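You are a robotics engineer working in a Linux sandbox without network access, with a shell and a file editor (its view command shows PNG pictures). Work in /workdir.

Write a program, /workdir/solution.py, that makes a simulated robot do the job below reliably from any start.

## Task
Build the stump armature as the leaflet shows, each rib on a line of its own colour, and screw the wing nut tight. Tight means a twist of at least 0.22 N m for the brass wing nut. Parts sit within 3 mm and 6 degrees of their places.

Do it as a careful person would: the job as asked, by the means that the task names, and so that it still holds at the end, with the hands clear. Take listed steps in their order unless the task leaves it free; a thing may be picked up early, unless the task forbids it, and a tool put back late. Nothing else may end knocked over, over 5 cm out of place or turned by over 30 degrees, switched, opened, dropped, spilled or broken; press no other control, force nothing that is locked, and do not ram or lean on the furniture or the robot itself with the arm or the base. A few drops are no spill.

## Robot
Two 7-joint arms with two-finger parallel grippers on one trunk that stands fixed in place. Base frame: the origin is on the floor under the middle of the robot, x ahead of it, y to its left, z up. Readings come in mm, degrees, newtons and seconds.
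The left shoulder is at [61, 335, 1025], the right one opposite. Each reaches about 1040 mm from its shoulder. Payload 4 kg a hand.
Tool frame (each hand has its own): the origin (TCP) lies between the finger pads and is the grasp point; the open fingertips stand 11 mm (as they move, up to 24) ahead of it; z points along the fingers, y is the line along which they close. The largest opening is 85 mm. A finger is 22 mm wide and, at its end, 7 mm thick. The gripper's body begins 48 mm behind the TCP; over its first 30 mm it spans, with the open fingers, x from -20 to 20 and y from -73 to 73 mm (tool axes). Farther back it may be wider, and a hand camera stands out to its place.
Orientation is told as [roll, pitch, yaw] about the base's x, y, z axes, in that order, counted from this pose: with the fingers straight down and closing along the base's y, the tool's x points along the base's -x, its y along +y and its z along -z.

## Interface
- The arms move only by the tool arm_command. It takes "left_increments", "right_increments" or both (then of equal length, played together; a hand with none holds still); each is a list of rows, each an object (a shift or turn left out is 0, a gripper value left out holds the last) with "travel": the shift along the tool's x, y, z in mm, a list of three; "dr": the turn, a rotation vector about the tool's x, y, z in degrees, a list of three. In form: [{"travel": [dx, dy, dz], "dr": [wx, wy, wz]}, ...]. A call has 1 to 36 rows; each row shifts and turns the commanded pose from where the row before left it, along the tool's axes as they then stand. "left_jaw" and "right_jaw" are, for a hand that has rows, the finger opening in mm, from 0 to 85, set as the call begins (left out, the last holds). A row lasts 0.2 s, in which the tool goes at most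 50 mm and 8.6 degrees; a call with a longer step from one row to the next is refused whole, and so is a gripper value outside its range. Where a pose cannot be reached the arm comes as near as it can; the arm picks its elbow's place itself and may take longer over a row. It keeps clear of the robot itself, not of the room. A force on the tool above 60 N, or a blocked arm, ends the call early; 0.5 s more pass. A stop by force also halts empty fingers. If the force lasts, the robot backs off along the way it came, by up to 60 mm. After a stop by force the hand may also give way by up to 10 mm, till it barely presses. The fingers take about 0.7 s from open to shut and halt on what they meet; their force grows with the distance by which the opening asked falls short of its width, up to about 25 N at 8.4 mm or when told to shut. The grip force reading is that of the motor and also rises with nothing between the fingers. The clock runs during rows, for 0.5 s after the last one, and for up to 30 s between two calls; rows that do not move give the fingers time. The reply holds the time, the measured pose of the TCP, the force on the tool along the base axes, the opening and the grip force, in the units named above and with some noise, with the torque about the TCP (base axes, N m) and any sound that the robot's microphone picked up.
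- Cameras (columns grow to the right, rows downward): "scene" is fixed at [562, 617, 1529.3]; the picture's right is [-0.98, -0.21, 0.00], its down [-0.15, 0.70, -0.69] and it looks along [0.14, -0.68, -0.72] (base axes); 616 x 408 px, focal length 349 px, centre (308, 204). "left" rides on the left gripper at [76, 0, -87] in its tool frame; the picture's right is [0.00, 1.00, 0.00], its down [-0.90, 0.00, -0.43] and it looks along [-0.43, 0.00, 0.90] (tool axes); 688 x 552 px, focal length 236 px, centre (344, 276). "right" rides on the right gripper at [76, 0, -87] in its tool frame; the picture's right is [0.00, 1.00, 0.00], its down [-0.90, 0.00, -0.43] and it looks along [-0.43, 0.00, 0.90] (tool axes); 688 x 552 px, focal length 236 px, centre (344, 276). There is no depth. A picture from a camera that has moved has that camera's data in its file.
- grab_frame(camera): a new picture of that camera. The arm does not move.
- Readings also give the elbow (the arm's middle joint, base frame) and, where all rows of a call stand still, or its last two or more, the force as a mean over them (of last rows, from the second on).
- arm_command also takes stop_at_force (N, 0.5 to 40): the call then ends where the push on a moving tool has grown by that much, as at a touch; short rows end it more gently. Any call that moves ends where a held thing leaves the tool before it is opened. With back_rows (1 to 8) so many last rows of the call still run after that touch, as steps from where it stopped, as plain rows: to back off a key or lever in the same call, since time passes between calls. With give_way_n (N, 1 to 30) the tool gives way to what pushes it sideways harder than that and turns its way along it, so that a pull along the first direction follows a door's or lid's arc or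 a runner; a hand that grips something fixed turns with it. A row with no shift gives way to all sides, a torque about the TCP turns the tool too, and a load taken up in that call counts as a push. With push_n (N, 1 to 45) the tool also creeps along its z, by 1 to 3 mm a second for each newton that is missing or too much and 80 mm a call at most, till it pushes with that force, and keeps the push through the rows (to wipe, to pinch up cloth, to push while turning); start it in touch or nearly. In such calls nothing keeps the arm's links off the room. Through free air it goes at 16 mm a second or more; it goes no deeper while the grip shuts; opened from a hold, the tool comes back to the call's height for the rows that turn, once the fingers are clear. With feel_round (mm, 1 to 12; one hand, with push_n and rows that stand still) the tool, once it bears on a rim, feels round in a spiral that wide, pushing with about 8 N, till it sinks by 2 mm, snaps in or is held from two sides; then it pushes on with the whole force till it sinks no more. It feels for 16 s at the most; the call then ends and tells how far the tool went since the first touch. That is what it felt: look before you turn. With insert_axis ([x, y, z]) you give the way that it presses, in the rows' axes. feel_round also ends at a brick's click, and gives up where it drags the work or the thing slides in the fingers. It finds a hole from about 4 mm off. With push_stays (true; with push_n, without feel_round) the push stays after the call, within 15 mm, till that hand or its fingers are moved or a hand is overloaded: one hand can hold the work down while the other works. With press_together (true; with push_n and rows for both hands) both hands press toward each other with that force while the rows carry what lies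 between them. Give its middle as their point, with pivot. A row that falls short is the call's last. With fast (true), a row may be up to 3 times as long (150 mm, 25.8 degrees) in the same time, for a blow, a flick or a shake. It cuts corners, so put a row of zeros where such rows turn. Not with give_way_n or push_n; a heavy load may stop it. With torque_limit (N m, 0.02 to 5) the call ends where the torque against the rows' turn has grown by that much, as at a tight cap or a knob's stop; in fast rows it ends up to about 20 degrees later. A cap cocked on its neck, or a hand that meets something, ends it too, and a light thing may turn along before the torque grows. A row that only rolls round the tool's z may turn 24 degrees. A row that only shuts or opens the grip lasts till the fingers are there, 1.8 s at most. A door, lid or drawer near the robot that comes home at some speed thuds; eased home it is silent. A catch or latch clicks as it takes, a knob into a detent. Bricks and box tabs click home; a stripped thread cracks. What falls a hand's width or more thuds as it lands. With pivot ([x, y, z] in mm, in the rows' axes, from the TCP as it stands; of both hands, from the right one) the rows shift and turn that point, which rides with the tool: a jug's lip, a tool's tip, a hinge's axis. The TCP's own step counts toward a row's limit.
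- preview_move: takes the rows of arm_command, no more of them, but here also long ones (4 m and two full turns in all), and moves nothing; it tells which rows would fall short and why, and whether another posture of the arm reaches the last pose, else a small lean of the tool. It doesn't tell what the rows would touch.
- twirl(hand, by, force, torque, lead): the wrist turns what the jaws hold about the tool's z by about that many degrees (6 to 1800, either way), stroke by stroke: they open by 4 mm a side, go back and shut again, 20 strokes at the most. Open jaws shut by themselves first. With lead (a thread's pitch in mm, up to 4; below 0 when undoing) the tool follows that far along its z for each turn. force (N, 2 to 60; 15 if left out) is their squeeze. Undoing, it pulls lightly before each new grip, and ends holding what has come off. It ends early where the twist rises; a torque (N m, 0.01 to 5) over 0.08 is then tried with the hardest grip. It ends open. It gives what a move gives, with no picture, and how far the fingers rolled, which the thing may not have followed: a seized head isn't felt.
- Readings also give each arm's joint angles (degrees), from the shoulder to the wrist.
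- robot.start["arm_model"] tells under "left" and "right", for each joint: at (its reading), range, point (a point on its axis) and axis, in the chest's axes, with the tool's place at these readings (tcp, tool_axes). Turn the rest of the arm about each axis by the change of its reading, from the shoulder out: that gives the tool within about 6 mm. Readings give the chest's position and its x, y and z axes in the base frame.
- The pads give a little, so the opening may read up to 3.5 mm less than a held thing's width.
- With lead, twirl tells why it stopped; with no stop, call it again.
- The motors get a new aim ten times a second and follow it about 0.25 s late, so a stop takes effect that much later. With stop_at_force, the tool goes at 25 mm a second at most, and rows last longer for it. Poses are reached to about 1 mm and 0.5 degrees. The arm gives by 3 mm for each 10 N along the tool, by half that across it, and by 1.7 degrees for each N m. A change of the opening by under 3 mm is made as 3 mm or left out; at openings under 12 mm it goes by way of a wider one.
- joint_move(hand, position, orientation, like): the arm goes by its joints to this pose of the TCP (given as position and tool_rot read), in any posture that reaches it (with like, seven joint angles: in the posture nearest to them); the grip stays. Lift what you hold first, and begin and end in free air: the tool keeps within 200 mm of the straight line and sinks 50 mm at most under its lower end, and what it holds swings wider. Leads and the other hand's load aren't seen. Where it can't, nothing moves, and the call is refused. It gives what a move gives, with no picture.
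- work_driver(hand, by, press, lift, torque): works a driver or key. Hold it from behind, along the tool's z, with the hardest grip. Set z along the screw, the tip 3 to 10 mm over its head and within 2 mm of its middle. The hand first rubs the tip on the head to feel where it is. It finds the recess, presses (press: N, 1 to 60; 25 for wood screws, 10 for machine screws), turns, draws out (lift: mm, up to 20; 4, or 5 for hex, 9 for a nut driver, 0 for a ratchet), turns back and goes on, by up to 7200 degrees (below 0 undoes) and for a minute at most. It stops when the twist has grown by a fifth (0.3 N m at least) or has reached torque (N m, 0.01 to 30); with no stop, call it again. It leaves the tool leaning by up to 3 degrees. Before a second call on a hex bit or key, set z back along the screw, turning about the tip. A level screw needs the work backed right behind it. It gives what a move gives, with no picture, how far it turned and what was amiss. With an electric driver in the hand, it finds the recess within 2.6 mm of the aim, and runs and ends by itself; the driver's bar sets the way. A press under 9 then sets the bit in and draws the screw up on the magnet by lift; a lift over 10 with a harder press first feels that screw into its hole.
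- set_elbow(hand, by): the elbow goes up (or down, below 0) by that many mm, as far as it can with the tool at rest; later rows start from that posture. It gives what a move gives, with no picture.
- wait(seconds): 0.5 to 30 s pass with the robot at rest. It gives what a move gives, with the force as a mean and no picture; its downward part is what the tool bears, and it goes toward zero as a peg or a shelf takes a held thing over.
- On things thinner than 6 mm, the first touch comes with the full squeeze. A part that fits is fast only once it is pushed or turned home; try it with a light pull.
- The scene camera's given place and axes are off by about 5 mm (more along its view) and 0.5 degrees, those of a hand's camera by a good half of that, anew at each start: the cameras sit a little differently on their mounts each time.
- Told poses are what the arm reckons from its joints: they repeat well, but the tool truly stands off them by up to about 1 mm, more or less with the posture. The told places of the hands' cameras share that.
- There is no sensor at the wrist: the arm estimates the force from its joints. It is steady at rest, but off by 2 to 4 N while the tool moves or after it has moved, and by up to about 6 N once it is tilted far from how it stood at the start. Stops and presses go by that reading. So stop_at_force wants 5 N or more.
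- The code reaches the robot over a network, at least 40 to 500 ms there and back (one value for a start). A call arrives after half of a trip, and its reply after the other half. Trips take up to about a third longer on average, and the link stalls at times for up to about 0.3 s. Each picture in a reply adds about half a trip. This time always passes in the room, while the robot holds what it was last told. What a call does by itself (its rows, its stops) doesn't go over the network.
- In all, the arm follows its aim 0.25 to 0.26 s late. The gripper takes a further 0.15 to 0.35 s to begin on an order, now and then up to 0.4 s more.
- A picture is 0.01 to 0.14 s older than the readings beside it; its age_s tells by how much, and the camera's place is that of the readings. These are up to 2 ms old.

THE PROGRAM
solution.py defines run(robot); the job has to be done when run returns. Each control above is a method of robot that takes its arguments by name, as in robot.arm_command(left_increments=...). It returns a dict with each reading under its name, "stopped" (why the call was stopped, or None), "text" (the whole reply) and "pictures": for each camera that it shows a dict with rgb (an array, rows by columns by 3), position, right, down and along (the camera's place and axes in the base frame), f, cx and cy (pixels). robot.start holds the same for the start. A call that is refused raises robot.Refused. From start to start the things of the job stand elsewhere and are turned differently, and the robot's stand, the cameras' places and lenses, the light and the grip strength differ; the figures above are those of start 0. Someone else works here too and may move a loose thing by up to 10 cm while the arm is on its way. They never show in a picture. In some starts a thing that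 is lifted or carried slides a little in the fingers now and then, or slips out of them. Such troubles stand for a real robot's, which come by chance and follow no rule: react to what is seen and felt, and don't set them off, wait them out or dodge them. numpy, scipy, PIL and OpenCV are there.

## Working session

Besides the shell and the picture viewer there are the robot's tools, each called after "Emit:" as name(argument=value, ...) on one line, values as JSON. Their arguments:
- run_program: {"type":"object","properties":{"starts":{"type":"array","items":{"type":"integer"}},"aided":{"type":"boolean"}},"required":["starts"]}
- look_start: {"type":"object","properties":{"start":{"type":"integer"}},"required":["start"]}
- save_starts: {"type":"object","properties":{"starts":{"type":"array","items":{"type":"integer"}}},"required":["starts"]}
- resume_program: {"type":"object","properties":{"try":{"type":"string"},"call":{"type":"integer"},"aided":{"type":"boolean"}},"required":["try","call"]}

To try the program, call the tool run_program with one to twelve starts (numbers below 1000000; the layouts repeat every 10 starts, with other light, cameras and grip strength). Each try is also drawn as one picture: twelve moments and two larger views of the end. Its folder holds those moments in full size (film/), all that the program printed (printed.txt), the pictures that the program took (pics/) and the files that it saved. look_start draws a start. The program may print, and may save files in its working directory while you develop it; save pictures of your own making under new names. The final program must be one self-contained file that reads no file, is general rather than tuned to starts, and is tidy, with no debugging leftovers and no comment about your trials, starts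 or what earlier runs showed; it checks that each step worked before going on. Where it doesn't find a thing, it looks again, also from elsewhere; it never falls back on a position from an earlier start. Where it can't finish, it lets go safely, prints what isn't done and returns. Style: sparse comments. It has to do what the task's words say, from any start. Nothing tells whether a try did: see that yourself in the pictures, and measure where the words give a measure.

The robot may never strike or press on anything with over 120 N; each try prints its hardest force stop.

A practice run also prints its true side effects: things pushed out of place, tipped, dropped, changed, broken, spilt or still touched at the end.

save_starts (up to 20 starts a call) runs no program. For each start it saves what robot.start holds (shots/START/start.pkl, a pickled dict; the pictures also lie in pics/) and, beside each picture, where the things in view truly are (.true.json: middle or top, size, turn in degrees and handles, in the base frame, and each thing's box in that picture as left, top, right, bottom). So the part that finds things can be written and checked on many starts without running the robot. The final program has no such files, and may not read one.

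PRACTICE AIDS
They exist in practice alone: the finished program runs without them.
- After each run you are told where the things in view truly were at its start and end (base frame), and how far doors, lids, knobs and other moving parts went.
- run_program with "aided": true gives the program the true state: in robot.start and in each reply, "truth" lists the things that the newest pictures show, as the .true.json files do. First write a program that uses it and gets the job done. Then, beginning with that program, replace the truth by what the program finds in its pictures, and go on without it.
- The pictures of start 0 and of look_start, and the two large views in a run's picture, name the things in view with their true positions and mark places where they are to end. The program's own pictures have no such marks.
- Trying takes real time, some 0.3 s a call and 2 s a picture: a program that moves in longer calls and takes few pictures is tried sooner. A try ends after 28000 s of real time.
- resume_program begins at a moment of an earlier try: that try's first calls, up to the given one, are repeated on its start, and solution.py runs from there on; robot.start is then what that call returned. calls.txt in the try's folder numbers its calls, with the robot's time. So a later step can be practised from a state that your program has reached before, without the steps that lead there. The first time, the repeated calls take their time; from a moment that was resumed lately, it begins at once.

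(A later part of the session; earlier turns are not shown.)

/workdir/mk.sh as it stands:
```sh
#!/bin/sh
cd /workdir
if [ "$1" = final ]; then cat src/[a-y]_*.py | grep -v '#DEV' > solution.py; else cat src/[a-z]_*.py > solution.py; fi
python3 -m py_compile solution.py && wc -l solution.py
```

```bash
cd /workdir; cat src/e_*.py src/z_*.py
```

```text
# ---------------------------------------------------------------- finding things

class Kind:
    """A sort of part.

    count: how many there are; span: its width in the grip; period: the turn after which it looks the same; floor: the height on it that the
    fingers stay above; paint: the points that bear its tint; marks: those of them seen from above; halo: points
    beside it without that tint; rests: the ways it can lie; holds: where it can be gripped to be stood up.
    """

    def __init__(self, name, count, shape, tint, span, period=None, floor=0.0, paint=None, marks=None, halo=None,
                 sure=1.15, rests=(), holds=()):
        self.count = count
        self.name, self.shape, self.tint, self.span, self.period, self.floor = name, shape, tint, span, period, floor
        self.paint = shape.body if paint is None else paint
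        self.marks = self.paint if marks is None else marks
        self.halo, self.sure, self.rests, self.holds = halo, sure, rests, holds


class Thing:
    def __init__(self, kind, p, R):
        self.kind, self.p, self.R = kind, p, R
        self.stray = False

    @property
    def yaw(self):
        return azimuth(self.R[:, 0])

    @property
    def middle(self):
        return self.p + self.R @ self.kind.shape.middle

    @property
    def cloud(self):
        return self.p + np.concatenate([self.kind.shape.points[::3], self.kind.shape.body]) @ self.R.T

    @property
    def paint(self):
        return self.p + self.kind.paint @ self.R.T

    @property
    def lean(self):
        return float(np.degrees(np.arccos(np.clip(self.R[2, 2], -1, 1))))

    def on(self, carrier):
        """This thing, given in the frame of something that carries it, in the robot's frame."""
        return Thing(self.kind, carrier.p + carrier.R @ self.p, carrier.R @ self.R)

    def within(self, carrier):
        return Thing(self.kind, carrier.R.T @ (self.p - carrier.p), carrier.R.T @ self.R)


class Group:
    """Things that make one body, to be fitted like a shape; those not shown only hide the others."""

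    def __init__(self, things, shown=None):
        self.things, self.shown = things, [things[i] for i in shown] if shown else things

    def edges(self, view, p, R):
        eye, points, tangents = (view.C - p) @ R, [], []
        for thing in self.shown:
            P, T = thing.kind.shape.edges(view, p + R @ thing.p, R @ thing.R)
            points.append(thing.p + P @ thing.R.T)
            tangents.append(T @ thing.R.T)
        P, T = np.concatenate(points), np.concatenate(tangents)
        for thing in self.things:
            shown = ~thing.kind.shape.covers((P - thing.p) @ thing.R, (eye - thing.p) @ thing.R)
            P, T = P[shown], T[shown]
        return P, T


def around(p, reach):
    return p[0] - reach, p[0] + reach, p[1] - reach, p[1] + reach


def refine(view, kind, p, R, slack, frame=np.eye(3), reaches=(4, 3, 2, 2)):
    """The best fit near a pose, begun from several turns of the thing about its own axis."""
    turns = {60: range(-30, 30, 10), 180: (-20, -10, 0, 10, 20), 360: (-4, 0, 4)}.get(kind.period, [0])
    axis = kind.shape.middle * [1, 1, 0]
    fits = [fit(kind.shape, [view], p + R @ (axis - rot('z', a) @ axis), R @ rot('z', a), slack, reaches, frame)
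            for a in turns]
    return max(fits, key=lambda f: f[2])


def spot(view, kind, area, z, yaws=None):
    """The things of a kind that stand in an area, the surest first."""
    poses = [(z, rot('z', a)) for a in yaws or range(0, kind.period or 1, 10)]
    tints = [(view.tints[kind.tint], kind.marks)]
    if kind.halo is not None:
        tints.append((1 - view.tints[kind.tint], kind.halo))
    found = []
    for score, p, R in scan(view, kind.shape, poses, area, tints):
        if score > 0.15:
            p, R, met = refine(view, kind, p, R, [15, 15, 0, 0, 0, 15 if kind.period else 0])
            log('spot', kind.name, p, azimuth(R[:, 0]), score, met)  #DEV
            if score + met > kind.sure:
                found.append((score + met, Thing(kind, p, R)))
    return [thing for _, thing in sorted(found, key=lambda f: -f[0])]


def colour(views, tint, P, blur=0.0):
    """The share of each set of points that falls on a tint, over all the views."""
    hit = seen = 0
    for view in views:
        uv, shade = view.project(P), view.tints[tint] * view.free
        hit += lookup(cv2.GaussianBlur(shade, (0, 0), blur) if blur else shade, uv).mean(-1)
        seen += lookup(view.free, uv).mean(-1)
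    return hit / np.maximum(seen, 0.6 * len(views))


def glimpse(views, kind, area):
    """Rough poses, the likeliest first, of things of a kind that stand or lie in an area."""
    turns = [rot('z', a) for a in range(0, kind.period or 1, 10)]
    turns += [rot('z', a) @ rest for rest in kind.rests for a in range(0, 360, 12)]
    poses = [(TABLE + z - (kind.shape.points @ R.T)[:, 2].min(), R) for R in turns for z in (0, 22)]
    hits = [hit for v in views for hit in scan(v, kind.shape, poses, area, [(v.tints[kind.tint], kind.paint)], 3)]
    best = []
    for score, p, R in sorted(hits, key=lambda hit: -hit[0]):
        thing = Thing(kind, p, R)
        if score > 0.1 and all(norm(thing.middle - other.middle) > 25 for other in best):
            log('glimpse', kind.name, thing.middle, thing.lean, score)  #DEV
            best.append(thing)
    return best[:4]


def pin_down(views, rough):
    """The pose of a thing that may lie any way near a rough one, and how sure it is."""
    kind, random = rough.kind, np.random.default_rng(0)
    paint, centre = random.permutation(kind.paint)[:40], kind.paint.mean(0)
    R, c, score = Rot.random(900, random_state=0).as_matrix(), np.tile(rough.paint.mean(0), (900, 1)), np.zeros(900)
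    for step in np.geomspace(14, 1, 50):
        Q, d = spin(random.normal(0, step, c.shape)) @ R, c + random.normal(0, step * 0.7, c.shape)
        P = d[:, None] + (paint - centre) @ Q.transpose(0, 2, 1)
        new = colour(views, kind.tint, P, 1.5) * (P[..., 2].min(1) > TABLE - 2)
        better = new > score
        R[better], c[better], score[better] = Q[better], d[better], new[better]
    ranked, seeds = np.argsort(-score)[:400], []
    for i in ranked:
        if len(seeds) < 20 and all(R[i][:, 2] @ Q[:, 2] < 0.95 for _, Q in seeds):
            seeds.append((c[i], R[i]))
    if (kind.period or 0) > 60:
        seeds = [(p, Q @ rot('x', flip) @ rot('z', roll)) for p, Q in seeds[:720 // kind.period]
                 for flip in (0, 180) for roll in range(0, kind.period, 30)] + seeds
    seeds += [(rough.paint.mean(0) + z * UP, spin(tilt * way(a)) @ rough.R)
              for tilt, z in ((0, 0), (12, 4), (24, 10)) for a in range(0, 360, 60 if tilt else 360)]

    def fitted(c, R, reaches):
        body = Group([Thing(kind, -centre, np.eye(3))])
        c, R, met = fit(body, views, c, R, [20, 20, 20, 25, 25, 25 * bool(kind.period)], reaches, R)
        thing = Thing(kind, c - R @ centre, R)
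        sunk = max(0, TABLE - 2 - thing.cloud[:, 2].min())
        return met + 0.5 * colour(views, kind.tint, thing.paint) - 0.05 * sunk, c, R

    fits = sorted((fitted(c, R, (7, 4, 3)) for c, R in seeds), key=lambda f: -f[0])
    sure, c, R = max((fitted(c, R, (4, 3, 2, 2)) for _, c, R in fits[:8]), key=lambda f: f[0])
    return sure, tidied(views, Thing(kind, c - R @ centre, R))


def bore_up(views, stub):
    """Whether the bored end of a stub shows where its top was taken to be."""
    votes, rim, bore = 0.0, *(np.pad(ring(r, 8), ((0, 0), (0, 1))) @ stub.R.T for r in (6.8, 1.2))
    for view, (z, sign) in product(views, ((45, 1), (0, -1))):
        end = stub.p + z * stub.R[:, 2]
        square = sign * stub.R[:, 2] @ unit(view.C - end)
        if square > 0.2 and view.sees(end):
            shade = np.median(lookup(view.light, view.project(end + rim))) - lookup(view.light, view.project(end + bore)).min()
            log('bore', sign, square, shade)  #DEV
            votes += sign * square * (shade - 0.2)
    return votes > 0


def tidied(views, thing):
    """The same pose with the right end of the thing as its top, and quite upright if it stands on something."""
    kind, R = thing.kind, thing.R
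    if kind is SPACERS and thing.lean > 90 or kind is STUBS and bore_up(views, thing):
        R = R @ rot('x', 180)
    if not kind.period:
        R = pointing(R[:, 2])
    thing = Thing(kind, thing.middle - R @ kind.shape.middle, R)
    z = min((TABLE, RACK, DECK) if kind in RIBS else (TABLE, DECK), key=lambda z: abs(z - thing.p[2]))
    if thing.lean < (2 if kind in RIBS else 6) and abs(thing.p[2] - z) < 3:
        return Thing(kind, at(thing.p, z), rot('z', thing.yaw))
    return thing


def spot_rack(view, area):
    """The ribs in their rack, where all are turned alike."""
    def row(yaw):
        return [(kind, *hit) for kind in RIBS
                for hit in scan(view, kind.shape, [(RACK, rot('z', yaw))], area, [(view.tints[kind.tint], BAND)], 3)]

    rows = sorted(map(row, range(0, 360, 10)), key=lambda hits: -sum(hit[1] for hit in hits))[:3]
    rows = [[(kind, score, *fit(kind.shape, [view], p, R, FLAT)) for kind, score, p, R in hits] for hits in rows]
    best = max(rows, key=lambda hits: sum(hit[1] + hit[4] for hit in hits))
    log('rack', *[(np.round(h[2]).tolist(), round(h[1] + h[4], 2)) for h in best])  #DEV
    return [Thing(kind, p, R) for kind, score, p, R, met in best if score + met > 0.9]


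def spot_base(view):
    marks = [np.array([r * way(a) for a in range(first, 360, 120) for r in (66, 76, 86, 96)]) for first in (0, 60)]
    tints = [(view.tints[name], P) for name, P in zip(('red', 'blue'), marks)]
    for _, p, R in scan(view, LINES, [(DECK, rot('z', a)) for a in range(0, 120, 5)], (560, 840, -280, 70), tints, 1):
        p, R, met = fit(LINES, [view], p, R, [30, 30, 8, 0, 0, 30], (6, 4, 3, 2))
        if met > 0.6:
            return p, R


def girth(heights, span):
    return [(z * UP, way(a), span) for z in heights for a in range(0, 180, 30)]


BAND = grid(range(25, 36, 2), [0], range(113, 122, 3))
STRIPE = grid(range(24, 37, 4), [0], [*range(32, 99, 6), 112, 116, 120])
RIB_HOLDS = [((22.5, 0, 90), way(0), 45), ((23.5, 0, 113), way(0), 47),
             ((30, 0, 108), way(90), 9), ((34, 0, 85), way(90), 9)]
SPACERS = Kind('spacer', 3, SPACER, 'grey', 24, rests=[ON_EDGE], holds=girth([10], 24))
LARGE_DISC = Kind('large disc', 1, LARGE, 'pale', 25, 60, floor=8.5)
SMALL_DISC = Kind('small disc', 2, SMALL, 'pale', 25, 60, floor=8.5)
CROWN = Kind('cap', 1, CAP, 'green', 27, floor=14)
RIBS = RED_RIB, BLUE_RIB = [Kind(f'{tint} rib', 3, shape, tint, 9, 360, paint=STRIPE, marks=BAND,
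                                 rests=[ON_EDGE, ON_EDGE.T], holds=RIB_HOLDS)
                            for tint, shape in (('red', RED), ('blue', BLUE))]
WING_NUT = Kind('wing nut', 1, NUT, 'brass', 41.5, 180, sure=0.9, rests=[rot('x', 101)],
                holds=[(13 * UP, way(0), 41.5), (5 * UP, way(90), 17.5)])
STUBS = Kind('stub', 3, STUB, 'brown', 18.5, halo=np.pad(ring(19, 12), ((0, 0), (0, 1))), rests=[ON_EDGE],
             holds=girth([22, 32], 18.5))
BASE, POST = Kind('base', 1, LINES, None, 0), Kind('rod', 1, ROD, 'grey', 0)
STRIPES = [grid((58, 105), (-6, 6), [0]) @ rot('z', a).T for a in range(0, 360, 60)]
SLOT = grid(range(-14, 96, 6), range(-24, 25, 6), [19])
BOARD = np.array([r * way(a) for r in range(48, 109, 6) for a in range(0, 360, 3)])


import pickle,time as _time
from PIL import Image as _Image
_LOG=open('log.txt','w');_V=[];_IM=[];_T=[0]
def log(*a):
    print('%.0f'%_T[0],*[np.round(x,1).tolist() if isinstance(x,np.ndarray) else round(float(x),2) if isinstance(x,(float,np.floating)) else x for x in a],file=_LOG,flush=True)
def trace(s,what,p,R,opt=None):
    e=unspin(s.R@R.T);_T[0]=s.reply['t']
    log('  ',s.side[0],what,np.round(p,1),'err',s.p-p,e,'F',s.force,'T',s.reply[s.side+'_torque'][2],'w',s.width,s.joints.round().astype(int).tolist(),opt or '',(s.stopped or '')[:75], s.reply.get('sound','') or '')
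def keep(v,arm):
    v.n=len(_V);_V.append((arm.side,v.p,v.R,v.width,arm.mount.copy(),arm.wood,_T[0]))
def show(v,items,text,centre=None,size=None):
    sh,p,R=items[0];c=p+R@sh.middle if centre is None else centre
    half=min(250,max(25,.5*v.f*(size or 1.27*norm(sh.points.max(0)-sh.points.min(0)))/max(60,(c-v.C)@v.M[:,2])))
    sc=240/(2*half);x0,y0=np.round(v.project(c)-half)
    M=np.array([[sc,0,-x0*sc+(sc-1)/2],[0,sc,-y0*sc+(sc-1)/2]])
    im=cv2.warpAffine((np.clip(np.clip(v.rgb,0,9)**.7/1.35,0,1)*255).astype(np.uint8),M,(240,240),flags=cv2.INTER_CUBIC)
    for sh,p,R in items:
        P,_=sh.edges(v,p,R)
        for q in np.round(v.project(p+P@R.T)@M[:,:2].T+M[:,2]).astype(int):
            if 0<=q[0]<240 and 0<=q[1]<240: im[q[1],q[0]]=(0,255,0)
    cv2.putText(im,'%d %s'%(v.n,text),(2,12),0,.42,(255,0,0),1);_IM.append(im)
def dump():
    pickle.dump(_V,open('views.pkl','wb'))
    for j in range(0,len(_IM),32):
        ims=_IM[j:j+32];W=np.zeros((240*((len(ims)+7)//8),240*8,3),np.uint8)
        for k,i in enumerate(ims): W[240*(k//8):240*(k//8+1),240*(k%8):240*(k%8+1)]=i
        _Image.fromarray(W).save('fits%d.jpg'%(j//32),quality=88)
def truth(robot,name,rep=None):
    return [t for t in (rep or robot.start).get('truth',[]) if name in t['name']]
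_ST={};RESUME=None
def _pk(t): return (t.kind.name,t.p,t.R)
def _up(t): return Thing(next(k for k in [*globals().values()] if isinstance(k,Kind) and k.name==t[0]),t[1],t[2])
def skip(job,n):
    if RESUME and n<RESUME['n']: return True
    _ST[n]=dict(n=n,t=_T[0],arms={a.side:(a.mount,a.wood,a.aim,a.aim_R) for a in (job.left,job.right)},base=job.base and _pk(job.base),slots=[_pk(t) for t in job.slots],loose=[_pk(t) for t in job.loose],built=[_pk(t) for t in job.built],busy=job.busy.side)
    pickle.dump(_ST,open('states.pkl','wb'));log('STEP',n)
def resume(job):
    if not RESUME: return False
    for a in (job.left,job.right): a.mount,a.wood=RESUME['arms'][a.side][:2]
    job.base,job.slots,job.loose,job.built,job.busy=_up(RESUME['base']),[_up(t) for t in RESUME.get('slots',[])],[_up(t) for t in RESUME['loose']],[_up(t) for t in RESUME['built']],getattr(job,RESUME['busy'])
    return True
```

```bash
cd /workdir; sed -n 1,330p src/j_job.py
```

```text
# ---------------------------------------------------------------- what is where

class Bench:
    """The two arms, and what they have seen: the base, the parts built on it and those that lie loose."""

    LOOKOUTS = {'left': [(620, 220, 10), (780, 240, 35), (620, 40, 25)],
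                'right': [(560, -340, 10), (680, -410, 20), (620, -150, 25)]}
    AREAS = {'left': (505, 1000, -20, 470), 'right': (505, 900, -620, -200)}
    TOURS = {'left': [(620, 130), (790, 130), (620, 330), (790, 330), (780, -90), (570, -90)],
             'right': [(600, -300), (780, -300), (570, -90), (780, -90), (600, -500), (780, -500), (660, 70)]}
    KINDS = {'left': (SPACERS, LARGE_DISC, SMALL_DISC, CROWN), 'right': (WING_NUT, STUBS, *RIBS)}

    def __init__(self, robot):
        self.robot = robot
        self.left, self.right = Arm(robot, 'left'), Arm(robot, 'right')
        self.base, self.slots, self.loose = None, [], []
        self.built = [Thing(kind, np.zeros(3), np.eye(3)) for kind in (BASE, POST)]

    def park(self, arm):
        p, R = np.array([500.0, 380 * arm.sign, 1060]), tool(0, 10)
        if arm.aim[2] < 1040:
            arm.go(arm.eased(at(arm.aim, 1060), arm.aim_R))
        if self.base and norm(at(arm.aim - self.base.p, 0)) < 250:
            arm.go((arm.aim + p) / 2)
        arm.jump(p, R)

    def lookouts(self, arm):
        for x, y, tilt in self.LOOKOUTS[arm.side]:
            arm.travel(np.array([x, y, 1000.0]), tool(0, tilt), jaw=85)
            yield arm.look()

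    def round_views(self, arm, p):
        """Views of a place from three sides, from as low as the things round it allow."""
        cloud, az, views = self.obstacles(p), arm.facing(p), []
        z = cloud[np.linalg.norm(at(p, 0) - cloud * [1, 1, 0], axis=1) < 240, 2].max(initial=max(p[2], TABLE + 70)) + 45
        for turn, reach in ((180, 100), (-70 * arm.sign, 85), (70 * arm.sign, 85)):
            eye = at(p, z) + reach * way(az + turn) - 45 * way(az)
            arm.travel(*arm.eased(eye, tool(az, 12)), z if views else 1000, jaw=85)
            views.append(arm.look())
        return views

    def learn_base(self, arm):
        """Find the base and, from several sides of it, how the camera sits on the hand."""
        for view in self.lookouts(arm):
            if seen := spot_base(view):
                break
        else:
            raise Failed('the base was not found')
        (p, R), views, az = seen, [view], arm.facing(seen[0])
        for turn, tilt, back in ((-40 * arm.sign, 35, 70), (0, 25, 110), (40 * arm.sign, 45, 60)):
            arm.travel(at(p, 990) - back * way(az + turn), tool(az + turn, tilt))
            views.append(arm.look())
        p, R, _ = fit(LINES, views, at(p, DECK), R, [30, 30, 0, 0, 0, 30], (8, 5, 3, 2), arm=arm)
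        p, R, met = fit(LINES, views, p, R, [30, 30, 2, 0, 0, 30], (8, 6, 4, 3, 2, 2), arm=arm, pads=True)
        if met < 0.6:
            raise Again('the base was not seen clearly')
        self.base = Thing(BASE, p, R)
        log('base', p, self.base.yaw, met, arm.mount)  #DEV
        self.note(arm, view, self.KINDS[arm.side])

    def sight(self, arm, view):
        """Measure anew where the base stands; False if the view doesn't show it."""
        view, body = view.past([arm.held.on(arm).cloud] if arm.held else []), Group(self.built)

        def fitted(p, yaw):
            return fit(body, [view], at(p, DECK), rot('z', yaw), [12, 12, 1.5, 0, 0, 10], (6, 4, 3, 2, 2))

        fits, yaw = [fitted(self.base.p, self.base.yaw)], self.base.yaw
        if fits[0][2] < 0.7:
            fits += [fitted(fits[0][0], yaw + turn) for turn in (-21, -14, -7, 7, 14, 21)]
            if seen := spot_base(view):
                fits.append(fitted(seen[0], yaw + wrap(azimuth(seen[1][:, 0]) - yaw, 120)))
        p, R, met = max(fits, key=lambda f: f[2])
        log('sight', p, p - self.base.p, wrap(azimuth(R[:, 0]) - self.base.yaw), met)  #DEV
        show(view, [(body, p, R)], 'sight %.2f' % met, centre=p + 70 * UP, size=260)  #DEV
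        if met > 0.55:
            self.base = Thing(BASE, p, R)
        return met > 0.55

    def overlook(self, arm):
        """Look at the armature from above."""
        az = arm.facing(self.base.p)
        tilt = 55 if arm is self.left else 25
        for turn, back, z in ((0, 57, 985), (-25 * arm.sign, 130, 1030), (25 * arm.sign, 100, 1030)):
            z += 60 * bool(arm.held)
            arm.travel(at(self.base.p, z) - back * way(az + turn), tool(az + turn, tilt), z, jaw=None if arm.held else 70)
            view = arm.look()
            if self.sight(arm, view):
                return view
        raise Failed('the base was lost from sight')

    def measure(self, view, part, slack):
        """Where a part of the armature is seen to be, in the frame of the base; None if it isn't there."""
        due, others = part.on(self.base), [t for t in self.built if t is not part]
        body = Group([t.within(part) for t in [part] + others], shown=[0])
        p, R, met = fit(body, [view], due.p, due.R, slack, (5, 3, 2, 2), due.R)
        log('placed', part.kind.name, due.R.T @ (p - due.p), due.R.T @ unspin(R @ due.R.T), met)  #DEV
        show(view, [(body, p, R)], 'placed %.2f' % met, centre=due.middle, size=120)  #DEV
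        return Thing(part.kind, p, R).within(self.base) if met > 0.5 else None

    def note(self, arm, view, kinds):
        """Add the things of these kinds that stand in a view to the list of loose things."""
        area = self.AREAS[arm.side]
        seen = [thing for kind in kinds if kind not in RIBS for thing in spot(view, kind, area, TABLE)]
        if set(kinds) & set(RIBS):
            ribs = spot_rack(view, area)
            seen += ribs
            self.slots += [rib for rib in ribs if all(norm(rib.p - slot.p) > 10 for slot in self.slots)]
        self.loose = seen + [old for old in self.loose if all(norm(old.middle - new.middle) > 15 for new in seen)]

    def hunt(self, arm, kind, lost):
        """Search for a thing that may lie any way, first where it was lost."""
        known = [t for t in self.loose + [t.on(self.base) for t in self.built] if t.kind.tint == kind.tint]
        blanks = [t.paint for t in known] + [self.base.p + P @ self.base.R.T for P in STRIPES if kind in RIBS]

        def best(place, guesses, search):
            views = [view.past(blanks) for view in self.round_views(arm, place)]
            x0, *rest = around(place, 170)
            guesses = guesses + (glimpse(views, kind, (max(x0, 495), *rest)) if search else [])
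            finds = [pin_down(views, guess) for guess in guesses]
            for sure, t in finds: log('pinned', kind.name, t.middle, t.lean, sure); show(views[0], [(kind.shape, t.p, t.R)], 'hunt %.2f' % sure)  #DEV
            return max((f for f in finds if all(norm(f[1].middle - t.middle) > 12 for t in known)),
                       key=lambda f: f[0], default=(0, None))

        finds = []
        places = [at(p, TABLE) for p in ([lost.middle] if lost else []) + self.TOURS[arm.side]]
        for n, place in enumerate(places):
            sure, thing = best(place, [lost] if lost and n == 0 else [], True)
            if sure > 0.75 and (sure < 1.2 or norm(at(thing.middle - place, 0)) > 50):
                sure, thing = best(thing.middle, [thing], False)
            finds.append((sure, thing))
            if sure > 1.15:
                break
        sure, thing = max(finds, key=lambda f: f[0])
        if sure < 0.9:
            raise Failed(f'a {kind.name} is missing')
        thing.stray = True
        return thing

    def find(self, arm, kind):
        """All the things of a kind that are still to be built in."""
        due = kind.count - sum(t.kind is kind for t in self.built)
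        lost, arm.lost = arm.lost, None
        views = iter(()) if lost else self.lookouts(arm)
        while len(things := [t for t in self.loose if t.kind is kind]) < due:
            if view := next(views, None):
                self.note(arm, view, [kind])
            else:
                self.loose.append(self.hunt(arm, kind, lost))
        return things

    def obstacles(self, near, but=None, reach=280):
        things = [t for t in self.loose if t is not but] + [t.on(self.base) for t in self.built[1:]]
        cloud = np.concatenate([t.cloud for t in things] + [self.base.p + BOARD]
                               + [slot.p + SLOT @ slot.R.T for slot in self.slots])
        return cloud[np.linalg.norm((cloud - near)[:, :2], axis=1) < reach]

    def cost(self, arm, p, R, opening, obstacles):
        """How awkward a pose of the hand is, for the arm and for the things round it."""
        tips, body = headroom(p, R, opening)
        gap = min(clearance(p, R, opening, obstacles), body - 2)
        return arm.strain(p, R) + max(0, 12 - gap) ** 2 / 16 + 100 * (min(gap, tips) < 1)


# ---------------------------------------------------------------- taking and carrying

class Handler(Bench):
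    def standing(self, arm, kind):
        """The things of a kind that are still to be built in, with any that lies set on its foot."""
        for _ in range(6):
            things = self.find(arm, kind)
            fallen = [t for t in things if t.lean > 20 and kind.holds]
            if not fallen:
                return things
            self.stand_up(arm, fallen[0])
        raise Failed(f'a {kind.name} could not be stood up')

    def choose(self, arm, kind, grasps):
        """The easiest of the grasps of any loose thing of a kind, as its cost, the thing and the hand's pose."""
        choices = []
        for thing in self.standing(arm, kind):
            obstacles = self.obstacles(thing.p, thing)
            for p, R in grasps(thing):
                off = abs(wrap(azimuth(R[:, 0]) - arm.facing(p)))
                cost = self.cost(arm, p, R, kind.span + 13, obstacles) + off / 60 + norm(p - self.base.p) / 15
                choices.append((cost - 50 * thing.stray, thing, p, R))
        return min(choices, key=lambda c: c[0])

    def hover(self, arm, p, R, opening):
        """Come down from above to a pose, in a posture that suits it."""
        above = arm.eased(at(p, max(p[2], 915 if arm is self.left else 975)), R)
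        arm.travel(*above, 985, jaw=opening)
        if norm(at(p - self.base.p, 0)) > 190:
            arm.jump(*above)
        elif norm(arm.p - above[0]) > 6 or norm(unspin(arm.R @ above[1].T)) > 5:
            arm.go(above := arm.eased(at(p, 1050), R))
            arm.jump(*above)
        arm.go((p, R))

    def fetch(self, arm, kind, grasps):
        """Look closely at a thing of a kind, and take it."""
        cost, thing, p, R = self.choose(arm, kind, grasps)
        log('fetch', kind.name, thing.p, azimuth(R[:, 0]), cost)  #DEV
        self.hover(arm, p + 38 * UP - 22 * R[:, 2], R, max(50, kind.span + 13))
        self.loose.remove(thing)
        if thing.lean < 1:
            view = arm.look()
            seen = spot(view, kind, around(thing.p, 10), thing.p[2], [thing.yaw] if kind in RIBS else None)
            if not seen:
                arm.lose(thing, 'is not where it was')
            thing = tidied([view], seen[0]) if kind is STUBS else seen[0]
            show(view, [(kind.shape, thing.p, thing.R)], 'pre')  #DEV
            if thing.lean > 90:
                self.loose.append(thing)
                raise Again('a stub stands on its head')
        self.take(arm, thing, *min(grasps(thing), key=lambda g: norm(unspin(g[1] @ R.T))), kind.span)

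    def take(self, arm, thing, p, R, span):
        up, opening = unit(UP - R[:, 1] * R[2, 1]), span + 13
        above = p + 30 * up
        arm.go(*[(at(above, arm.aim[2]), R)] * (norm(at(above - arm.aim, 0)) > 24), (above, R), jaw=opening)
        if not arm.go(p, stop_at_force=8) and norm(arm.p - p) < 3:
            arm.go(arm.p + up)
        reached = norm(arm.p - p) < 4.5
        if reached:
            arm.grip(0)
        if not reached or abs(arm.width - span) > 4.5:
            arm.grip(opening)
            arm.go(arm.aim + 50 * up)
            arm.lose(thing, 'was not gripped')
        arm.held = Thing(thing.kind, arm.R.T @ (thing.p - arm.p) * [1, 0, 1] + R.T @ (thing.p - p) * [0, 1, 0], R.T @ thing.R)

    def in_hand(self, arm, view):
        """See how the held thing sits in the fingers now."""
        kind, was = arm.held.kind, arm.held.on(arm)
        pads = Thing(None, arm.p + 12 * arm.R[:, 2], rot('z', azimuth(arm.R[:, 1]) - 90))
        body, fits = Group([was.within(pads)]), []
        for drop in (0, 6, 12, 18):
            p, R, met = fit(body, [view], pads.p - drop * UP, pads.R, [1.5, 1, 20, 2, 10, 2], (6, 4, 3, 2, 2), pads.R)
            now = was.within(pads).on(Thing(None, p, R))
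            tint = lookup(view.tints[kind.tint], view.project(now.p + kind.marks @ now.R.T)).mean()
            fits.append((met + 0.5 * tint + 0.05 * (drop == 0), met, now))
        _, met, now = max(fits, key=lambda f: f[0])
        log('held', kind.name, pads.R.T @ (now.p - was.p), pads.R.T @ unspin(now.R @ was.R.T), met, [int(f[0] * 100) for f in fits])  #DEV
        show(view, [(kind.shape, now.p, now.R)], 'held %.2f' % met, centre=arm.p, size=110)  #DEV
        if met > 0.5 and (kind not in RIBS or norm(now.middle - was.middle) > 4):
            arm.held = now.within(arm)

    def crossing(self, arm, p, R, lowest=0.0):
        """The two ends of a level way to over a pose, no higher than the things between ask."""
        obstacles = self.obstacles((arm.aim + p) / 2, reach=450)
        tree, load = cKDTree(obstacles), arm.held.cloud

        def room(q, Q):
            cloud = q + load @ Q.T
            return min(clearance(q, Q, arm.width, obstacles), *headroom(q, Q, arm.width),
                       tree.query(cloud)[0].min(), cloud[:, 2].min() - TABLE)

        for z in np.arange(0, 250, 25) + max(arm.aim[2] + 55, lowest):
            ends = arm.eased(at(arm.aim, z), arm.aim_R), arm.eased(at(p, z), R)
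            if all(room(*pose) > 12 for pose in arm.between(*ends[0], *ends[1], 20, 10)):
                break
        return ends

    def circle(self, arm, p, R, radial):
        """Carry round the armature, at the height of the pose, to that pose; radial: the hand turns along."""
        centre, stops = at(self.base.p, p[2]), [arm.aim + 25 * UP, arm.eased(at(arm.aim, p[2]), arm.aim_R)]
        first, last = (arm.bearing(azimuth(q - centre), centre) for q in (arm.aim, p))
        ribs = [t.on(self.base).yaw for t in self.built if t.kind in RIBS]
        for a in np.linspace(first, last, int(abs(last - first) / 8) + 2)[:-1]:
            passing = min([abs(wrap(a - yaw)) for yaw in ribs] + [90])
            radius = max(norm(p - centre), np.interp(passing, [16, 45], [138, 100]) if radial else 140)
            stops.append(arm.eased(centre + radius * way(a), rot('z', (a - last) * radial) @ R))
        arm.go(*stops, arm.eased(p, R), turn=8.4)

    def holds(self, arm, thing):
        """The ways to grip a thing as it lies, each as its cost, the hand's pose and the width between the pads."""
        obstacles, body, found = self.obstacles(thing.middle, thing), thing.cloud, []
        for (point, across, span), side, tilt in product(thing.kind.holds, (1, -1), range(-60, 61, 15)):
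            y, tip = side * thing.R @ across, tip_reach(span)
            up = unit(UP - y * y[2])
            R = np.array([np.cross(up, y), y, -up]).T @ rot('y', tilt)
            options = []
            for lift in np.arange(0, 14, 1.5):
                p = thing.p + thing.R @ point - (tip - 10) * R[:, 2] + lift * up
                x, _, z = lift * up @ -R
                if abs(y[2]) < 0.6 and abs(x) < 10.5 and z < 9.5 and headroom(p, R, span)[0] > 1.5:
                    if clearance(p, R, span + 13, body) > 1:
                        cost = self.cost(arm, p, R, span + 13, obstacles) + arm.strain(*arm.eased(p + 60 * UP, R)) / 2
                        options.append((cost + lift / 1.5 + 10 * abs(y[2]), p, R, span))
            found += sorted(options, key=lambda o: o[0])[:1]
        return sorted(found, key=lambda o: o[0])

    def free_place(self, arm, near):
        """A bare part of the table, well within reach."""
        tree = cKDTree(self.obstacles(near, reach=1e4)[:, :2])
        arm.travel(np.array([520.0, 370 * arm.sign, 1000]), tool(0, 20), jaw=85)
        view = arm.look()
        patch, busy = grid(range(-55, 56, 4), range(-40, 41, 4), [0]), view.steep.max(0)

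        def cost(p):
            clutter = np.mean(lookup(np.maximum(busy, 1 - view.free), view.project(p + patch), 1.0) > 0.5)
            return 200 * clutter + max(0, 110 - tree.query(p[:2])[0]) / 4 + norm(p - near) / 60

        return min(grid(range(575, 636, 20), arm.sign * np.arange(200, 561, 20), [TABLE]), key=cost)

    def settings(self, arm, held, place, span):
        """The ways to set a held thing down at a place, on its foot or else on its side, with their costs."""
        kind, az, obstacles = held.kind, arm.facing(place), self.obstacles(place)
        turns = [(abs(a) / 30 * (kind in RIBS), rot('z', az + a))
                 for a in (range(-90, 91, 15) if kind in RIBS else range(0, 360, 15))]
        turns += [(60, rot('z', az + a) @ rest @ rot('z', roll)) for rest in kind.rests for a in (0, 180)
                  for roll in range(0, 360, kind.period or 30)]
        for penalty, R in turns:
            low = (kind.shape.points @ R.T)[:, 2].min()
            goal, Q = Thing(kind, at(place - R @ kind.shape.middle, TABLE - low), R), R @ held.R.T
            p = goal.p - Q @ held.p
            if Q[2, 2] < 0.1 and abs(Q[2, 1]) < 0.1:
                yield penalty + self.cost(arm, p, Q, span + 13, obstacles) + 3 * Q[2, 2], goal, p, Q

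    def stand_up(self, arm, thing):
        """Take a thing that has fallen over and set it on its foot, or at least so that this can be done next."""
        self.loose.remove(thing)
        place, plans = self.free_place(arm, thing.middle), []
        for cost, p, R, span in self.holds(arm, thing)[:30]:
            for more, goal, q, Q in self.settings(arm, thing.within(Thing(None, p, R)), place, span):
                turn = arm.bearing(azimuth(Q[:, 1]) + 90, q) - arm.bearing(azimuth(R[:, 1]) + 90, p)
                plans.append((cost + more + abs(turn) / 60, p, R, span, goal))
        cost, p, R, span, goal = min(plans, key=lambda plan: plan[0], default=(1e3, *[None] * 4))
```

```bash
cd /workdir; sed -n 331,630p src/j_job.py
```

```text
        if cost > 250:
            raise Failed(f'the fallen {thing.kind.name} is out of reach')
        log('stand up', thing.kind.name, thing.middle, thing.lean, 'cost', cost, p, R[:, 2], R[:, 0], 'to', goal.p, goal.yaw, goal.lean)  #DEV
        self.hover(arm, p + 45 * UP, R, span + 13)
        self.take(arm, thing, p, R, span)
        self.set_down(arm, goal)

    def set_down(self, arm, goal):
        p, R = arm.holding(goal)
        arm.go(*self.crossing(arm, p, R, p[2] + 40), (p + 40 * UP, R))
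        if norm(arm.p - p - 40 * UP) > 6 or norm(unspin(arm.R @ R.T)) > 5:
            arm.go(above := arm.eased(p + 120 * UP, R))
            arm.jump(*above)
            arm.go((p + 40 * UP, R))
        self.in_hand(arm, arm.look())
        p, R = arm.holding(goal)
        arm.settle(p + 12 * UP, R)
        arm.probe(p - 5 * UP, 5, 17)
        log('down', arm.held.on(arm).p - goal.p)  #DEV
        arm.grip(min(85, arm.width + 18))
        arm.go(arm.aim + 4 * UP - 35 * arm.aim_R[:, 2], arm.aim + 70 * UP - 50 * arm.aim_R[:, 2])
        goal.stray = True
        self.loose.append(goal)


# ---------------------------------------------------------------- the steps

class Job(Handler):
    LEAN = 55

    def hub_grasps(self, thing):
        for az in range(30, 390, 60) if thing.kind.period else range(0, 360, 10):
            for tilt in (self.LEAN, 40)[:1 + thing.stray]:
                R = thing.R @ tool(az, tilt)
                if abs(wrap(azimuth(R[:, 0]) - self.left.facing(thing.p))) < 95 + 40 * thing.stray:
                    yield thing.p + thing.R @ ((thing.kind.floor + 24) * UP - 12 * way(az)), R

    def above_rod(self, arm, R, z):
        """The pose near the axes R that holds the thing upright over the rod, its flats turned to the rod's."""
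        held = R @ arm.held.R
        held = spin(np.cross(held[:, 2], UP) * 57.3) @ held
        turn = wrap(self.base.yaw - azimuth(held[:, 0]), 60) if arm.held.kind.period == 60 else 0
        return arm.holding(Thing(arm.held.kind, at(self.base.p, z), rot('z', azimuth(held[:, 0]) + turn)))

    def over_rod(self, arm, R):
        """Bring the held thing low to the side of the base, then up and over the tip of the rod."""
        p, Q = self.above_rod(arm, R, TIP + 20)
        aside = p + [0, 160 * arm.sign, 0]
        arm.go(*self.crossing(arm, aside, Q), (aside, Q))
        self.line_up(arm, R)

    def line_up(self, arm, R):
        view = arm.look()
        self.in_hand(arm, view)
        if not self.sight(arm, view):
            self.overlook(arm)
        arm.go(self.above_rod(arm, R, TIP + 20))
        self.in_hand(arm, arm.look())
        arm.settle(*self.above_rod(arm, R, TIP + 5))

    def stack(self, kind, level):
        arm, part = self.left, Thing(kind, level * UP, np.eye(3))
        if not (arm.lost and norm(at(arm.lost.p - self.base.p, 0)) < 15):
            self.fetch(arm, kind, self.hub_grasps)
            self.thread_on(arm, level)
        arm.grip(kind.span + 20)
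        arm.go(arm.aim + 6 * UP, arm.aim + 14 * UP - 45 * way(azimuth(arm.R[:, 0])))
        seen = self.measure(self.overlook(arm), part, [2, 2, 0, 0, 0, 10 * bool(kind.period)])
        if not seen:
            arm.lose(Thing(kind, self.base.p + [0, 20, 145], self.base.R), 'is not down on the rod')
        arm.lost = None
        self.built.append(Thing(kind, part.p, seen.R))

    def thread_on(self, arm, level):
        R = tool(arm.facing(self.base.p), self.LEAN)
        self.over_rod(arm, R)
        for n in range(7):
            arm.probe(arm.aim - (arm.held.on(arm).p[2] - DECK - level + 8) * UP, 12, 16)
            short = arm.held.on(arm).p[2] - DECK - level
            log('seat', short, arm.held.on(arm).p - self.base.p)  #DEV
            if 2.5 < short < 20:
                self.in_hand(arm, arm.look())
                short = arm.held.on(arm).p[2] - DECK - level
            if short < 2.5:
                return
            if n % 3 < 2:
                arm.feel(-UP, 12, 5)
            else:
                arm.go(arm.aim + (TIP + 20 - arm.held.on(arm).p[2]) * UP)
                self.line_up(arm, R)
        raise Failed(f'the {arm.held.kind.name} did not go down the rod')

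    def rib_grasps(self, rib):
        yield rib.p + rib.R @ [38, 0, 111], rib.R @ tool(0, 12)

    def slide_in(self, kind, line):
        arm = self.right
        line += np.mean([wrap(t.yaw, 60) for t in self.built if t.kind.period == 60] or [0])

        def rib(r, z, lead=0.0):
            return arm.holding(Thing(kind, r * way(line) + z * UP, rot('z', line) @ rot('y', lead)).on(self.base))

        def radius(thing):
            return thing.p @ way(line)

        self.fetch(arm, kind, self.rib_grasps)
        self.circle(arm, *rib(62, 46), radial=True)
        for lift in (0.8, 1.4, 0.2, 0.8):
            view = arm.look()
            self.in_hand(arm, view)
            self.sight(arm, view) if lift != 0.8 else None
            arm.go(rib(60, 14))
            if not arm.probe(rib(60, -10)[0], 6, 16):
                raise Failed('the rib did not meet the base')
            height = arm.held.on(arm).p[2] - self.base.p[2]
            arm.settle(*rib(56, height + lift, 0.4))
            arm.probe(rib(21, height + lift, 0.4)[0], 7, 16)
            log('deck', height, 'in', arm.held.on(arm).within(self.base).p @ rot('z', line))  #DEV
            if radius(arm.held.on(arm).within(self.base)) < 28:
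                break
            arm.go(rib(62, height + lift), rib(62, 30))
        else:
            raise Failed('a rib did not go into its slots')
        part = Thing(kind, 24 * way(line), rot('z', line))
        for tries in range(3, -1, -1):
            arm.grip(22)
            arm.go(arm.aim + 50 * UP)
            seen = self.measure(self.overlook(arm), part, [8, 3, 0, 1, 3, 3])
            if not seen:
                arm.lose(part.on(self.base), 'is not in its slots')
            if radius(seen) < 26 or not tries:
                return self.built.append(seen)
            p, R = next(self.rib_grasps(seen.on(self.base)))
            arm.travel(p + 45 * UP, R, 975, jaw=22)
            self.take(arm, seen.on(self.base), p, R, kind.span)
            arm.probe(rib(21, 0.5)[0], 8)

    def nut_grasps(self, nut):
        for az in (-90, 90):
            yield nut.p + 25 * nut.R[:, 2], nut.R @ tool(az, 0)

    def start_nut(self):
        arm = self.right
        self.fetch(arm, WING_NUT, self.nut_grasps)
        R = tool(arm.facing(self.base.p) + 100, 0)
        self.over_rod(arm, R)
        for _ in range(4):
            arm.probe(arm.aim - 18 * UP, 5, 18)
            if arm.held.on(arm).p[2] > TIP - 1.2:
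                arm.feel(-UP, 6, 4)
            log('nut down', arm.held.on(arm).p - self.base.p)  #DEV
            arm.roll(180, 12)
            low = arm.p[2]
            if arm.probe(arm.aim + 10 * UP, 6) and arm.p[2] < low + 3:
                return arm.grip(56)
            arm.go(arm.aim + 20 * UP, self.above_rod(arm, R, TIP + 20))
            self.line_up(arm, R)
        raise Failed('the wing nut did not take the thread')

    def tighten(self):
        """Half turns with the hub between the fingers, which bear on the wings; small steps once it is seated."""
        arm, idle, seated = self.right, [], False
        first, yaw = arm.facing(self.base.p) + 100, self.base.yaw

        def turned():
            return (first - azimuth(arm.aim_R[:, 0]) + 60) % 360 - 60

        arm.go((at(self.base.p, TIP + 23), tool(azimuth(arm.R[:, 0]) + 90, 0)))
        for _ in range(45):
            if seated:
                twist = np.mean([arm.roll(3, 1.5, rest=2) and arm.twist for _ in range(4)]) - np.median(idle or [0])
                self.sight(arm, arm.look())
                log('twist', twist, np.median(idle or [0]), wrap(self.base.yaw - yaw))  #DEV
                if twist > 0.35 or twist > 0.25 and wrap(yaw - self.base.yaw) > 4:
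                    break
                seated = twist > 0.1
            else:
                seated = not arm.roll(max(10, 180 - turned()), 9, jaw=0, torque_limit=0.3)
                idle += [arm.twist] * (not seated)
            if not 12 < arm.width < 30:
                raise Failed('the wing nut is not between the fingers')
            if turned() > (215 if seated else 170):
                arm.roll(-186, 22, jaw=54, sink=0.6 * (arm.aim[2] > TIP + 16))
                if seated:
                    arm.roll(6, 3, jaw=0)
        else:
            raise Failed('the wing nut did not get tight')
        arm.grip(54)
        nut = Thing(WING_NUT, 154.5 * UP, rot('z', azimuth(arm.R[:, 0]) + 28 - self.base.yaw))
        if not (seen := self.measure(arm.look(), nut, [1, 1, 6, 0, 0, 20])) or seen.p[2] > 156.5:
            print('The wing nut is tight, but was not seen down on the cap.')
        arm.go(arm.aim + 30 * UP)
        self.built.append(seen or nut)
        view = self.overlook(arm)
        self.built = [t.kind in RIBS and self.measure(view, t, [2, 4, 0, 1, 1, 4]) or t for t in self.built]

    def push_on(self, n):
        arm, rib = self.right, [t for t in self.built if t.kind is BLUE_RIB][n]

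        def seat():
            return Thing(STUBS, PIN_FOOT, PIN_AXES).on(rib.on(self.base))

        def grasps(tilt, stub):
            for turn in range(0, 360, 15):
                R = stub.R @ tool(turn, tilt)
                yield stub.p + 32 * stub.R[:, 2] - 10 * R[:, 2], R

        def best(tilt):
            cost, R = min(((self.cost(arm, p, R, 30, obstacles) + arm.strain(p + 30 * axis, R), R)
                           for p, R in grasps(tilt, seat())), key=lambda c: c[0])
            return cost + self.choose(arm, STUBS, lambda stub: grasps(tilt, stub))[0], tilt, R

        def stub(out):
            turned = R @ arm.held.R
            return arm.holding(Thing(STUBS, seat().p + out * axis, spin(np.cross(turned[:, 2], axis) * 57.3) @ turned))

        def short():
            log('stub in', arm.held.on(arm).within(seat()).p)  #DEV
            return (arm.held.on(arm).p - seat().p) @ axis

        axis, obstacles = seat().R[:, 2], self.obstacles(seat().p)
        cost, tilt, R = min(map(best, range(0, 61, 10)), key=lambda c: c[0])
        log('stub plan', cost, tilt, azimuth(R[:, 0]), R[:, 2])  #DEV
        self.fetch(arm, STUBS, lambda stub: grasps(tilt, stub))
        self.circle(arm, *stub(48), radial=False)
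        for _ in range(4):
            view = arm.look()
            self.in_hand(arm, view)
            self.sight(arm, view)
            arm.settle(*stub(25))
            arm.probe(stub(-6)[0], 8, 31)
            if short() > 14:
                arm.feel(-axis, 10, 4)
            if 1.5 < short() < 14:
                arm.probe(arm.aim - (short() + 6) * axis, 16, 20)
            if short() < 3.5:
                break
            arm.go(arm.aim + (48 - short()) * axis)
        else:
            raise Failed('a stub did not go onto its pin')
        arm.grip(32)
        arm.go(arm.aim - 40 * arm.aim_R[:, 2])
        seen = self.measure(self.overlook(arm), seat().within(self.base), [3, 3, 10, 3, 3, 0])
        if not seen:
            arm.lose(seat(), 'is not on its pin')
        self.built.append(seen)

    def steps(self):
        for arm in (self.right, self.left):
            yield arm, self.learn_base, arm
        for level, disc in ((0, LARGE_DISC), (44, SMALL_DISC), (88, SMALL_DISC)):
            yield self.left, self.stack, SPACERS, level
            yield self.left, self.stack, disc, level + 20
        side = self.right.bearing(-70, self.base.p)
        for kind, first in zip(RIBS, (0, 60)):
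            for line in sorted(range(first, 360, 120),
                               key=lambda a: -abs(self.right.bearing(self.base.yaw + a, self.base.p) - side)):
                yield self.right, self.slide_in, kind, line
        yield self.left, self.stack, CROWN, 124
        yield self.right, self.start_nut
        yield self.right, self.tighten
        for n in range(3):
            yield self.right, self.push_on, n

    def attempt(self, step, *args):
        for _ in range(8):
            try:
                return step(*args)
            except Again as trouble:
                log('AGAIN', trouble)  #DEV
                print(f'Trying again: {trouble}.')
        raise Failed('a step kept going wrong')

    def build(self):
        self.busy = self.right
        if not resume(self):  #DEV
            self.park(self.left)
            self.park(self.right)
        for n, (arm, step, *args) in enumerate(self.steps()):
            if skip(self, n): continue  #DEV
            if arm is not self.busy:
                self.park(self.busy)
                self.busy = arm
                if step != self.learn_base:
                    self.overlook(arm)
            self.attempt(step, *args)
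        self.park(self.busy)


def run(robot):
    try:
        Job(robot).build()
    except (ValueError, TypeError, AttributeError, IndexError, KeyError, NameError):  #DEV
        import traceback; traceback.print_exc(file=_LOG); print('BUG')  #DEV
    except Failed as trouble:
        print('Not done:', trouble)
    finally:  #DEV
        dump()  #DEV
```

```bash
cd /workdir; ./mk.sh; cat exp2.py; cat rs.py; cat ld.py; cat fake.py | head -60
```

```text
1519 solution.py

import random
_play=Arm.play;DROP=[None];TR=[]
def play(self,poses,jaw=None,**o):
    if DROP[0] is not None and self.held and len(poses)>3:
        k=min(DROP[0],len(poses)-2);DROP[0]=None
        _play(self,poses[:k-1]);h=self.held;self.held=None
        _play(self,poses[k-1:k+2],self.width+14);log('DROP',h.kind.name,k,h.on(self).p)
        raise Again('dropped')
    return _play(self,poses,jaw,**o)
Arm.play=play
_look=Arm.look
def look(self):
    g=self.robot.grab_frame
    class P:
        def __init__(s,r): s.r=r
        def grab_frame(s,**k):
            r=s.r.grab_frame(**k);TR.append(r.get('truth',[]));return r
    r=self.robot;self.robot=P(r)
    try: return _look(self)
    finally: self.robot=r
Arm.look=look
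def build(self):
    for arm in (self.left, self.right): self.park(arm)
    self.learn_base(self.right)
    known=[t['centre'] for t in self.robot.start['truth']]+[t['centre'] for T in TR for t in T]
    cases=[]
    def case(arm,name,kind,step,*a):
        DROP[0]=random.randint(4,15)
        try: step(*a)
        except Again as e:
            log('AGAIN',e)
            if 'dropped' not in str(e) and 'slipped' not in str(e): return
        DROP[0]=None
        near=arm.p.copy()
        arm.go(arm.eased(at(arm.aim,975),arm.aim_R),jaw=85)
        arm.go(arm.eased(at(near,975)-40*way(arm.facing(near)),tool(arm.facing(near),15)))
        n0=len(_V);arm.look()
        c=[t for t in TR[-1] if name in t['name'] and min(norm(np.array(t['centre'])-k) for k in known)>3]
        log('LANDED',name,c)
        if c and c[0]['centre'][2]>735:
            p=np.array(c[0]['centre'])
            for v in self.round_views(arm,at(p,750)): pass
        known.extend(t['centre'] for T in TR[n0:] for t in T)
        cases.append(dict(kind=kind.name,near=near,views=list(range(n0,len(_V))),truth=c,loose=[_pk(t) for t in self.loose],base=_pk(self.base),rack=self.rack))
        pickle.dump((cases,TR),open('cases.pkl','wb'))
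    r=self.right
    def sti(line):
        self.push_on(Thing(BLUE_RIB,24*way(line),rot('z',line)))
    for line in random.sample([0,120,240],2): case(r,'red',RED_RIB,self.slide_in,RED_RIB,line)
    case(r,'nut',WING_NUT,self.start_nut)
    case(r,'stub',STUBS,sti,random.choice([60,180,300]))
    self.park(r);self.learn_base(self.left)
    known.extend(t['centre'] for T in TR for t in T)
    case(self.left,'spacer',SPACERS,self.stack,SPACERS,0)
    case(self.left,*random.choice([('small',SMALL_DISC,self.stack,SMALL_DISC,20),('crown',CROWN,self.stack,CROWN,20),('spacer',SPACERS,self.stack,SPACERS,0)]))
Job.build=build
#!/usr/bin/env python3
"""rs.py RUN STEP [extra.py] : solution.py that resumes at a step of a run; prints the call number"""
import sys,pickle,base64,os
run,step=sys.argv[1],int(sys.argv[2])
os.system('./mk.sh')
st=pickle.load(open('runs/%s/states.pkl'%run,'rb'))[step]
calls=[l.split() for l in open('runs/%s/calls.txt'%run)]
c=[c for c in calls if c[3]!='grab_frame' and float(c[1])<=st['t']+0.35][-1]
s=open('solution.py').read()+'\nimport base64\nRESUME=pickle.loads(base64.b64decode(%r))\n'%base64.b64encode(pickle.dumps(st))
for f in sys.argv[3:]: s+=open(f).read()
open('solution.py','w').write(s)
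print('try',run,'call',c,'t',st['t'])
from dv import *
import glob as _g
for _f in sorted(_g.glob('/workdir/src/[a-y]_*.py')): exec(compile(open(_f).read(),_f,'exec'))
class FA:
    def __init__(s,side): s.side=side;s.mount=np.zeros(6);s.wood=None
def load(path):
    LOG,tr=pickle.load(open(path,'rb'))[:2]
    arms={'left':FA('left'),'right':FA('right')};out=[]
    for side,pic,p,R,w,tag in LOG:
        a=arms[side];a.p,a.R,a.width=p,R,w
        v=View(pic,a);v.tag=tag;v.side=side;v.raw=pic['rgb'];v.arm=a;out.append(v)
    return out,tr,arms
S6=[10,11,12,13,14,15,16,18]
def T(tr,name): return [t for t in tr if name in t['name']]
def pick(vs,side,tag): return [v for v in vs if v.side==side and v.tag.startswith(tag)]
def u8(x,lo,hi): return (np.clip((x-lo)/(hi-lo),0,1)*255).astype(np.uint8)
def overlay(v,items,half=None,sc=4,c=None,size=None):
    c=items[0][1]+items[0][2]@items[0][0].points.mean(0) if c is None else c
    uv=v.project(c);half=half or 50
    x0,y0=np.round(uv-half).astype(int)
    if size: sc=size/(2*half)
    M=np.array([[sc,0,-x0*sc+(sc-1)/2],[0,sc,-y0*sc+(sc-1)/2]])
    im=cv2.warpAffine(u8(np.clip(v.rgb,0,9)**.7,0,1.35),M,(int(2*half*sc),)*2,flags=cv2.INTER_CUBIC)
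    for sh,p,R in items:
        P,_=sh.edges(v,p,R)
        if len(P)==0: continue
        for q in v.project(p+P@R.T)@M[:,:2].T+M[:,2]: cv2.circle(im,tuple(np.round(q).astype(int).tolist()),1,(0,255,0),-1)
    return im
def loadc(s):
    vs,tr,arms=load('runs/006_start%d/log.pkl'%s)
    B=T(tr,'base')[0];b=at(B['centre'],764)
    for side in ('left','right'):
        V=pick(vs,side,'base')+pick(vs,side,'survey')[:1]
        p,R,q=fit(LINES,V,b,rot('z',B['yaw']),[30,30,0,0,0,30],(8,5,3,2),arm=arms[side])
        p,R,q=fit(LINES,V,p,R,[30,30,2,0,0,30],(8,6,4,3,2,2),arm=arms[side],pads=True)
        for v in vs:
            if v.side==side: v.remount(arms[side].mount);v.free=v.past_hand(v.free.shape)
        arms[side].base=p,R,q
    return vs,tr,arms
def loadrun(run):
    import geo,os
    d=glob.glob('/workdir/runs/%s*'%run)[0]
    meta=pickle.load(open(d+'/views.pkl','rb'))
    files=[f for f in sorted(glob.glob(d+'/pics/*.png'),key=lambda f:int(os.path.basename(f).split('_')[0])) if not os.path.basename(f).startswith('000') and 'scene' not in f][-len(meta):]
    st=pickle.load(open(d+'/state.pkl','rb')) if os.path.exists(d+'/state.pkl') else {}
    class L:
        def __len__(s): return len(meta)
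        def __getitem__(s,i):
            side,p,R,w,mount,wood,t=meta[i][:7]
            a=FA(side);a.p,a.R,a.width,a.mount,a.wood=p,R,w,st[side][0] if side in st else mount,wood
            if side in st: a.base,a.yaw=st[side][2:4]
            pic=geo.cam(files[i]);v=View(pic,a);v.raw=pic['rgb'];v.arm=a;v.side=side;v.t=t;v.n=i;v.file=files[i];return v
    return L()
def log(*a): pass
def show(*a,**k): pass
# crude offline stand-in: catches name errors only
import pyflakes.api,sys
```

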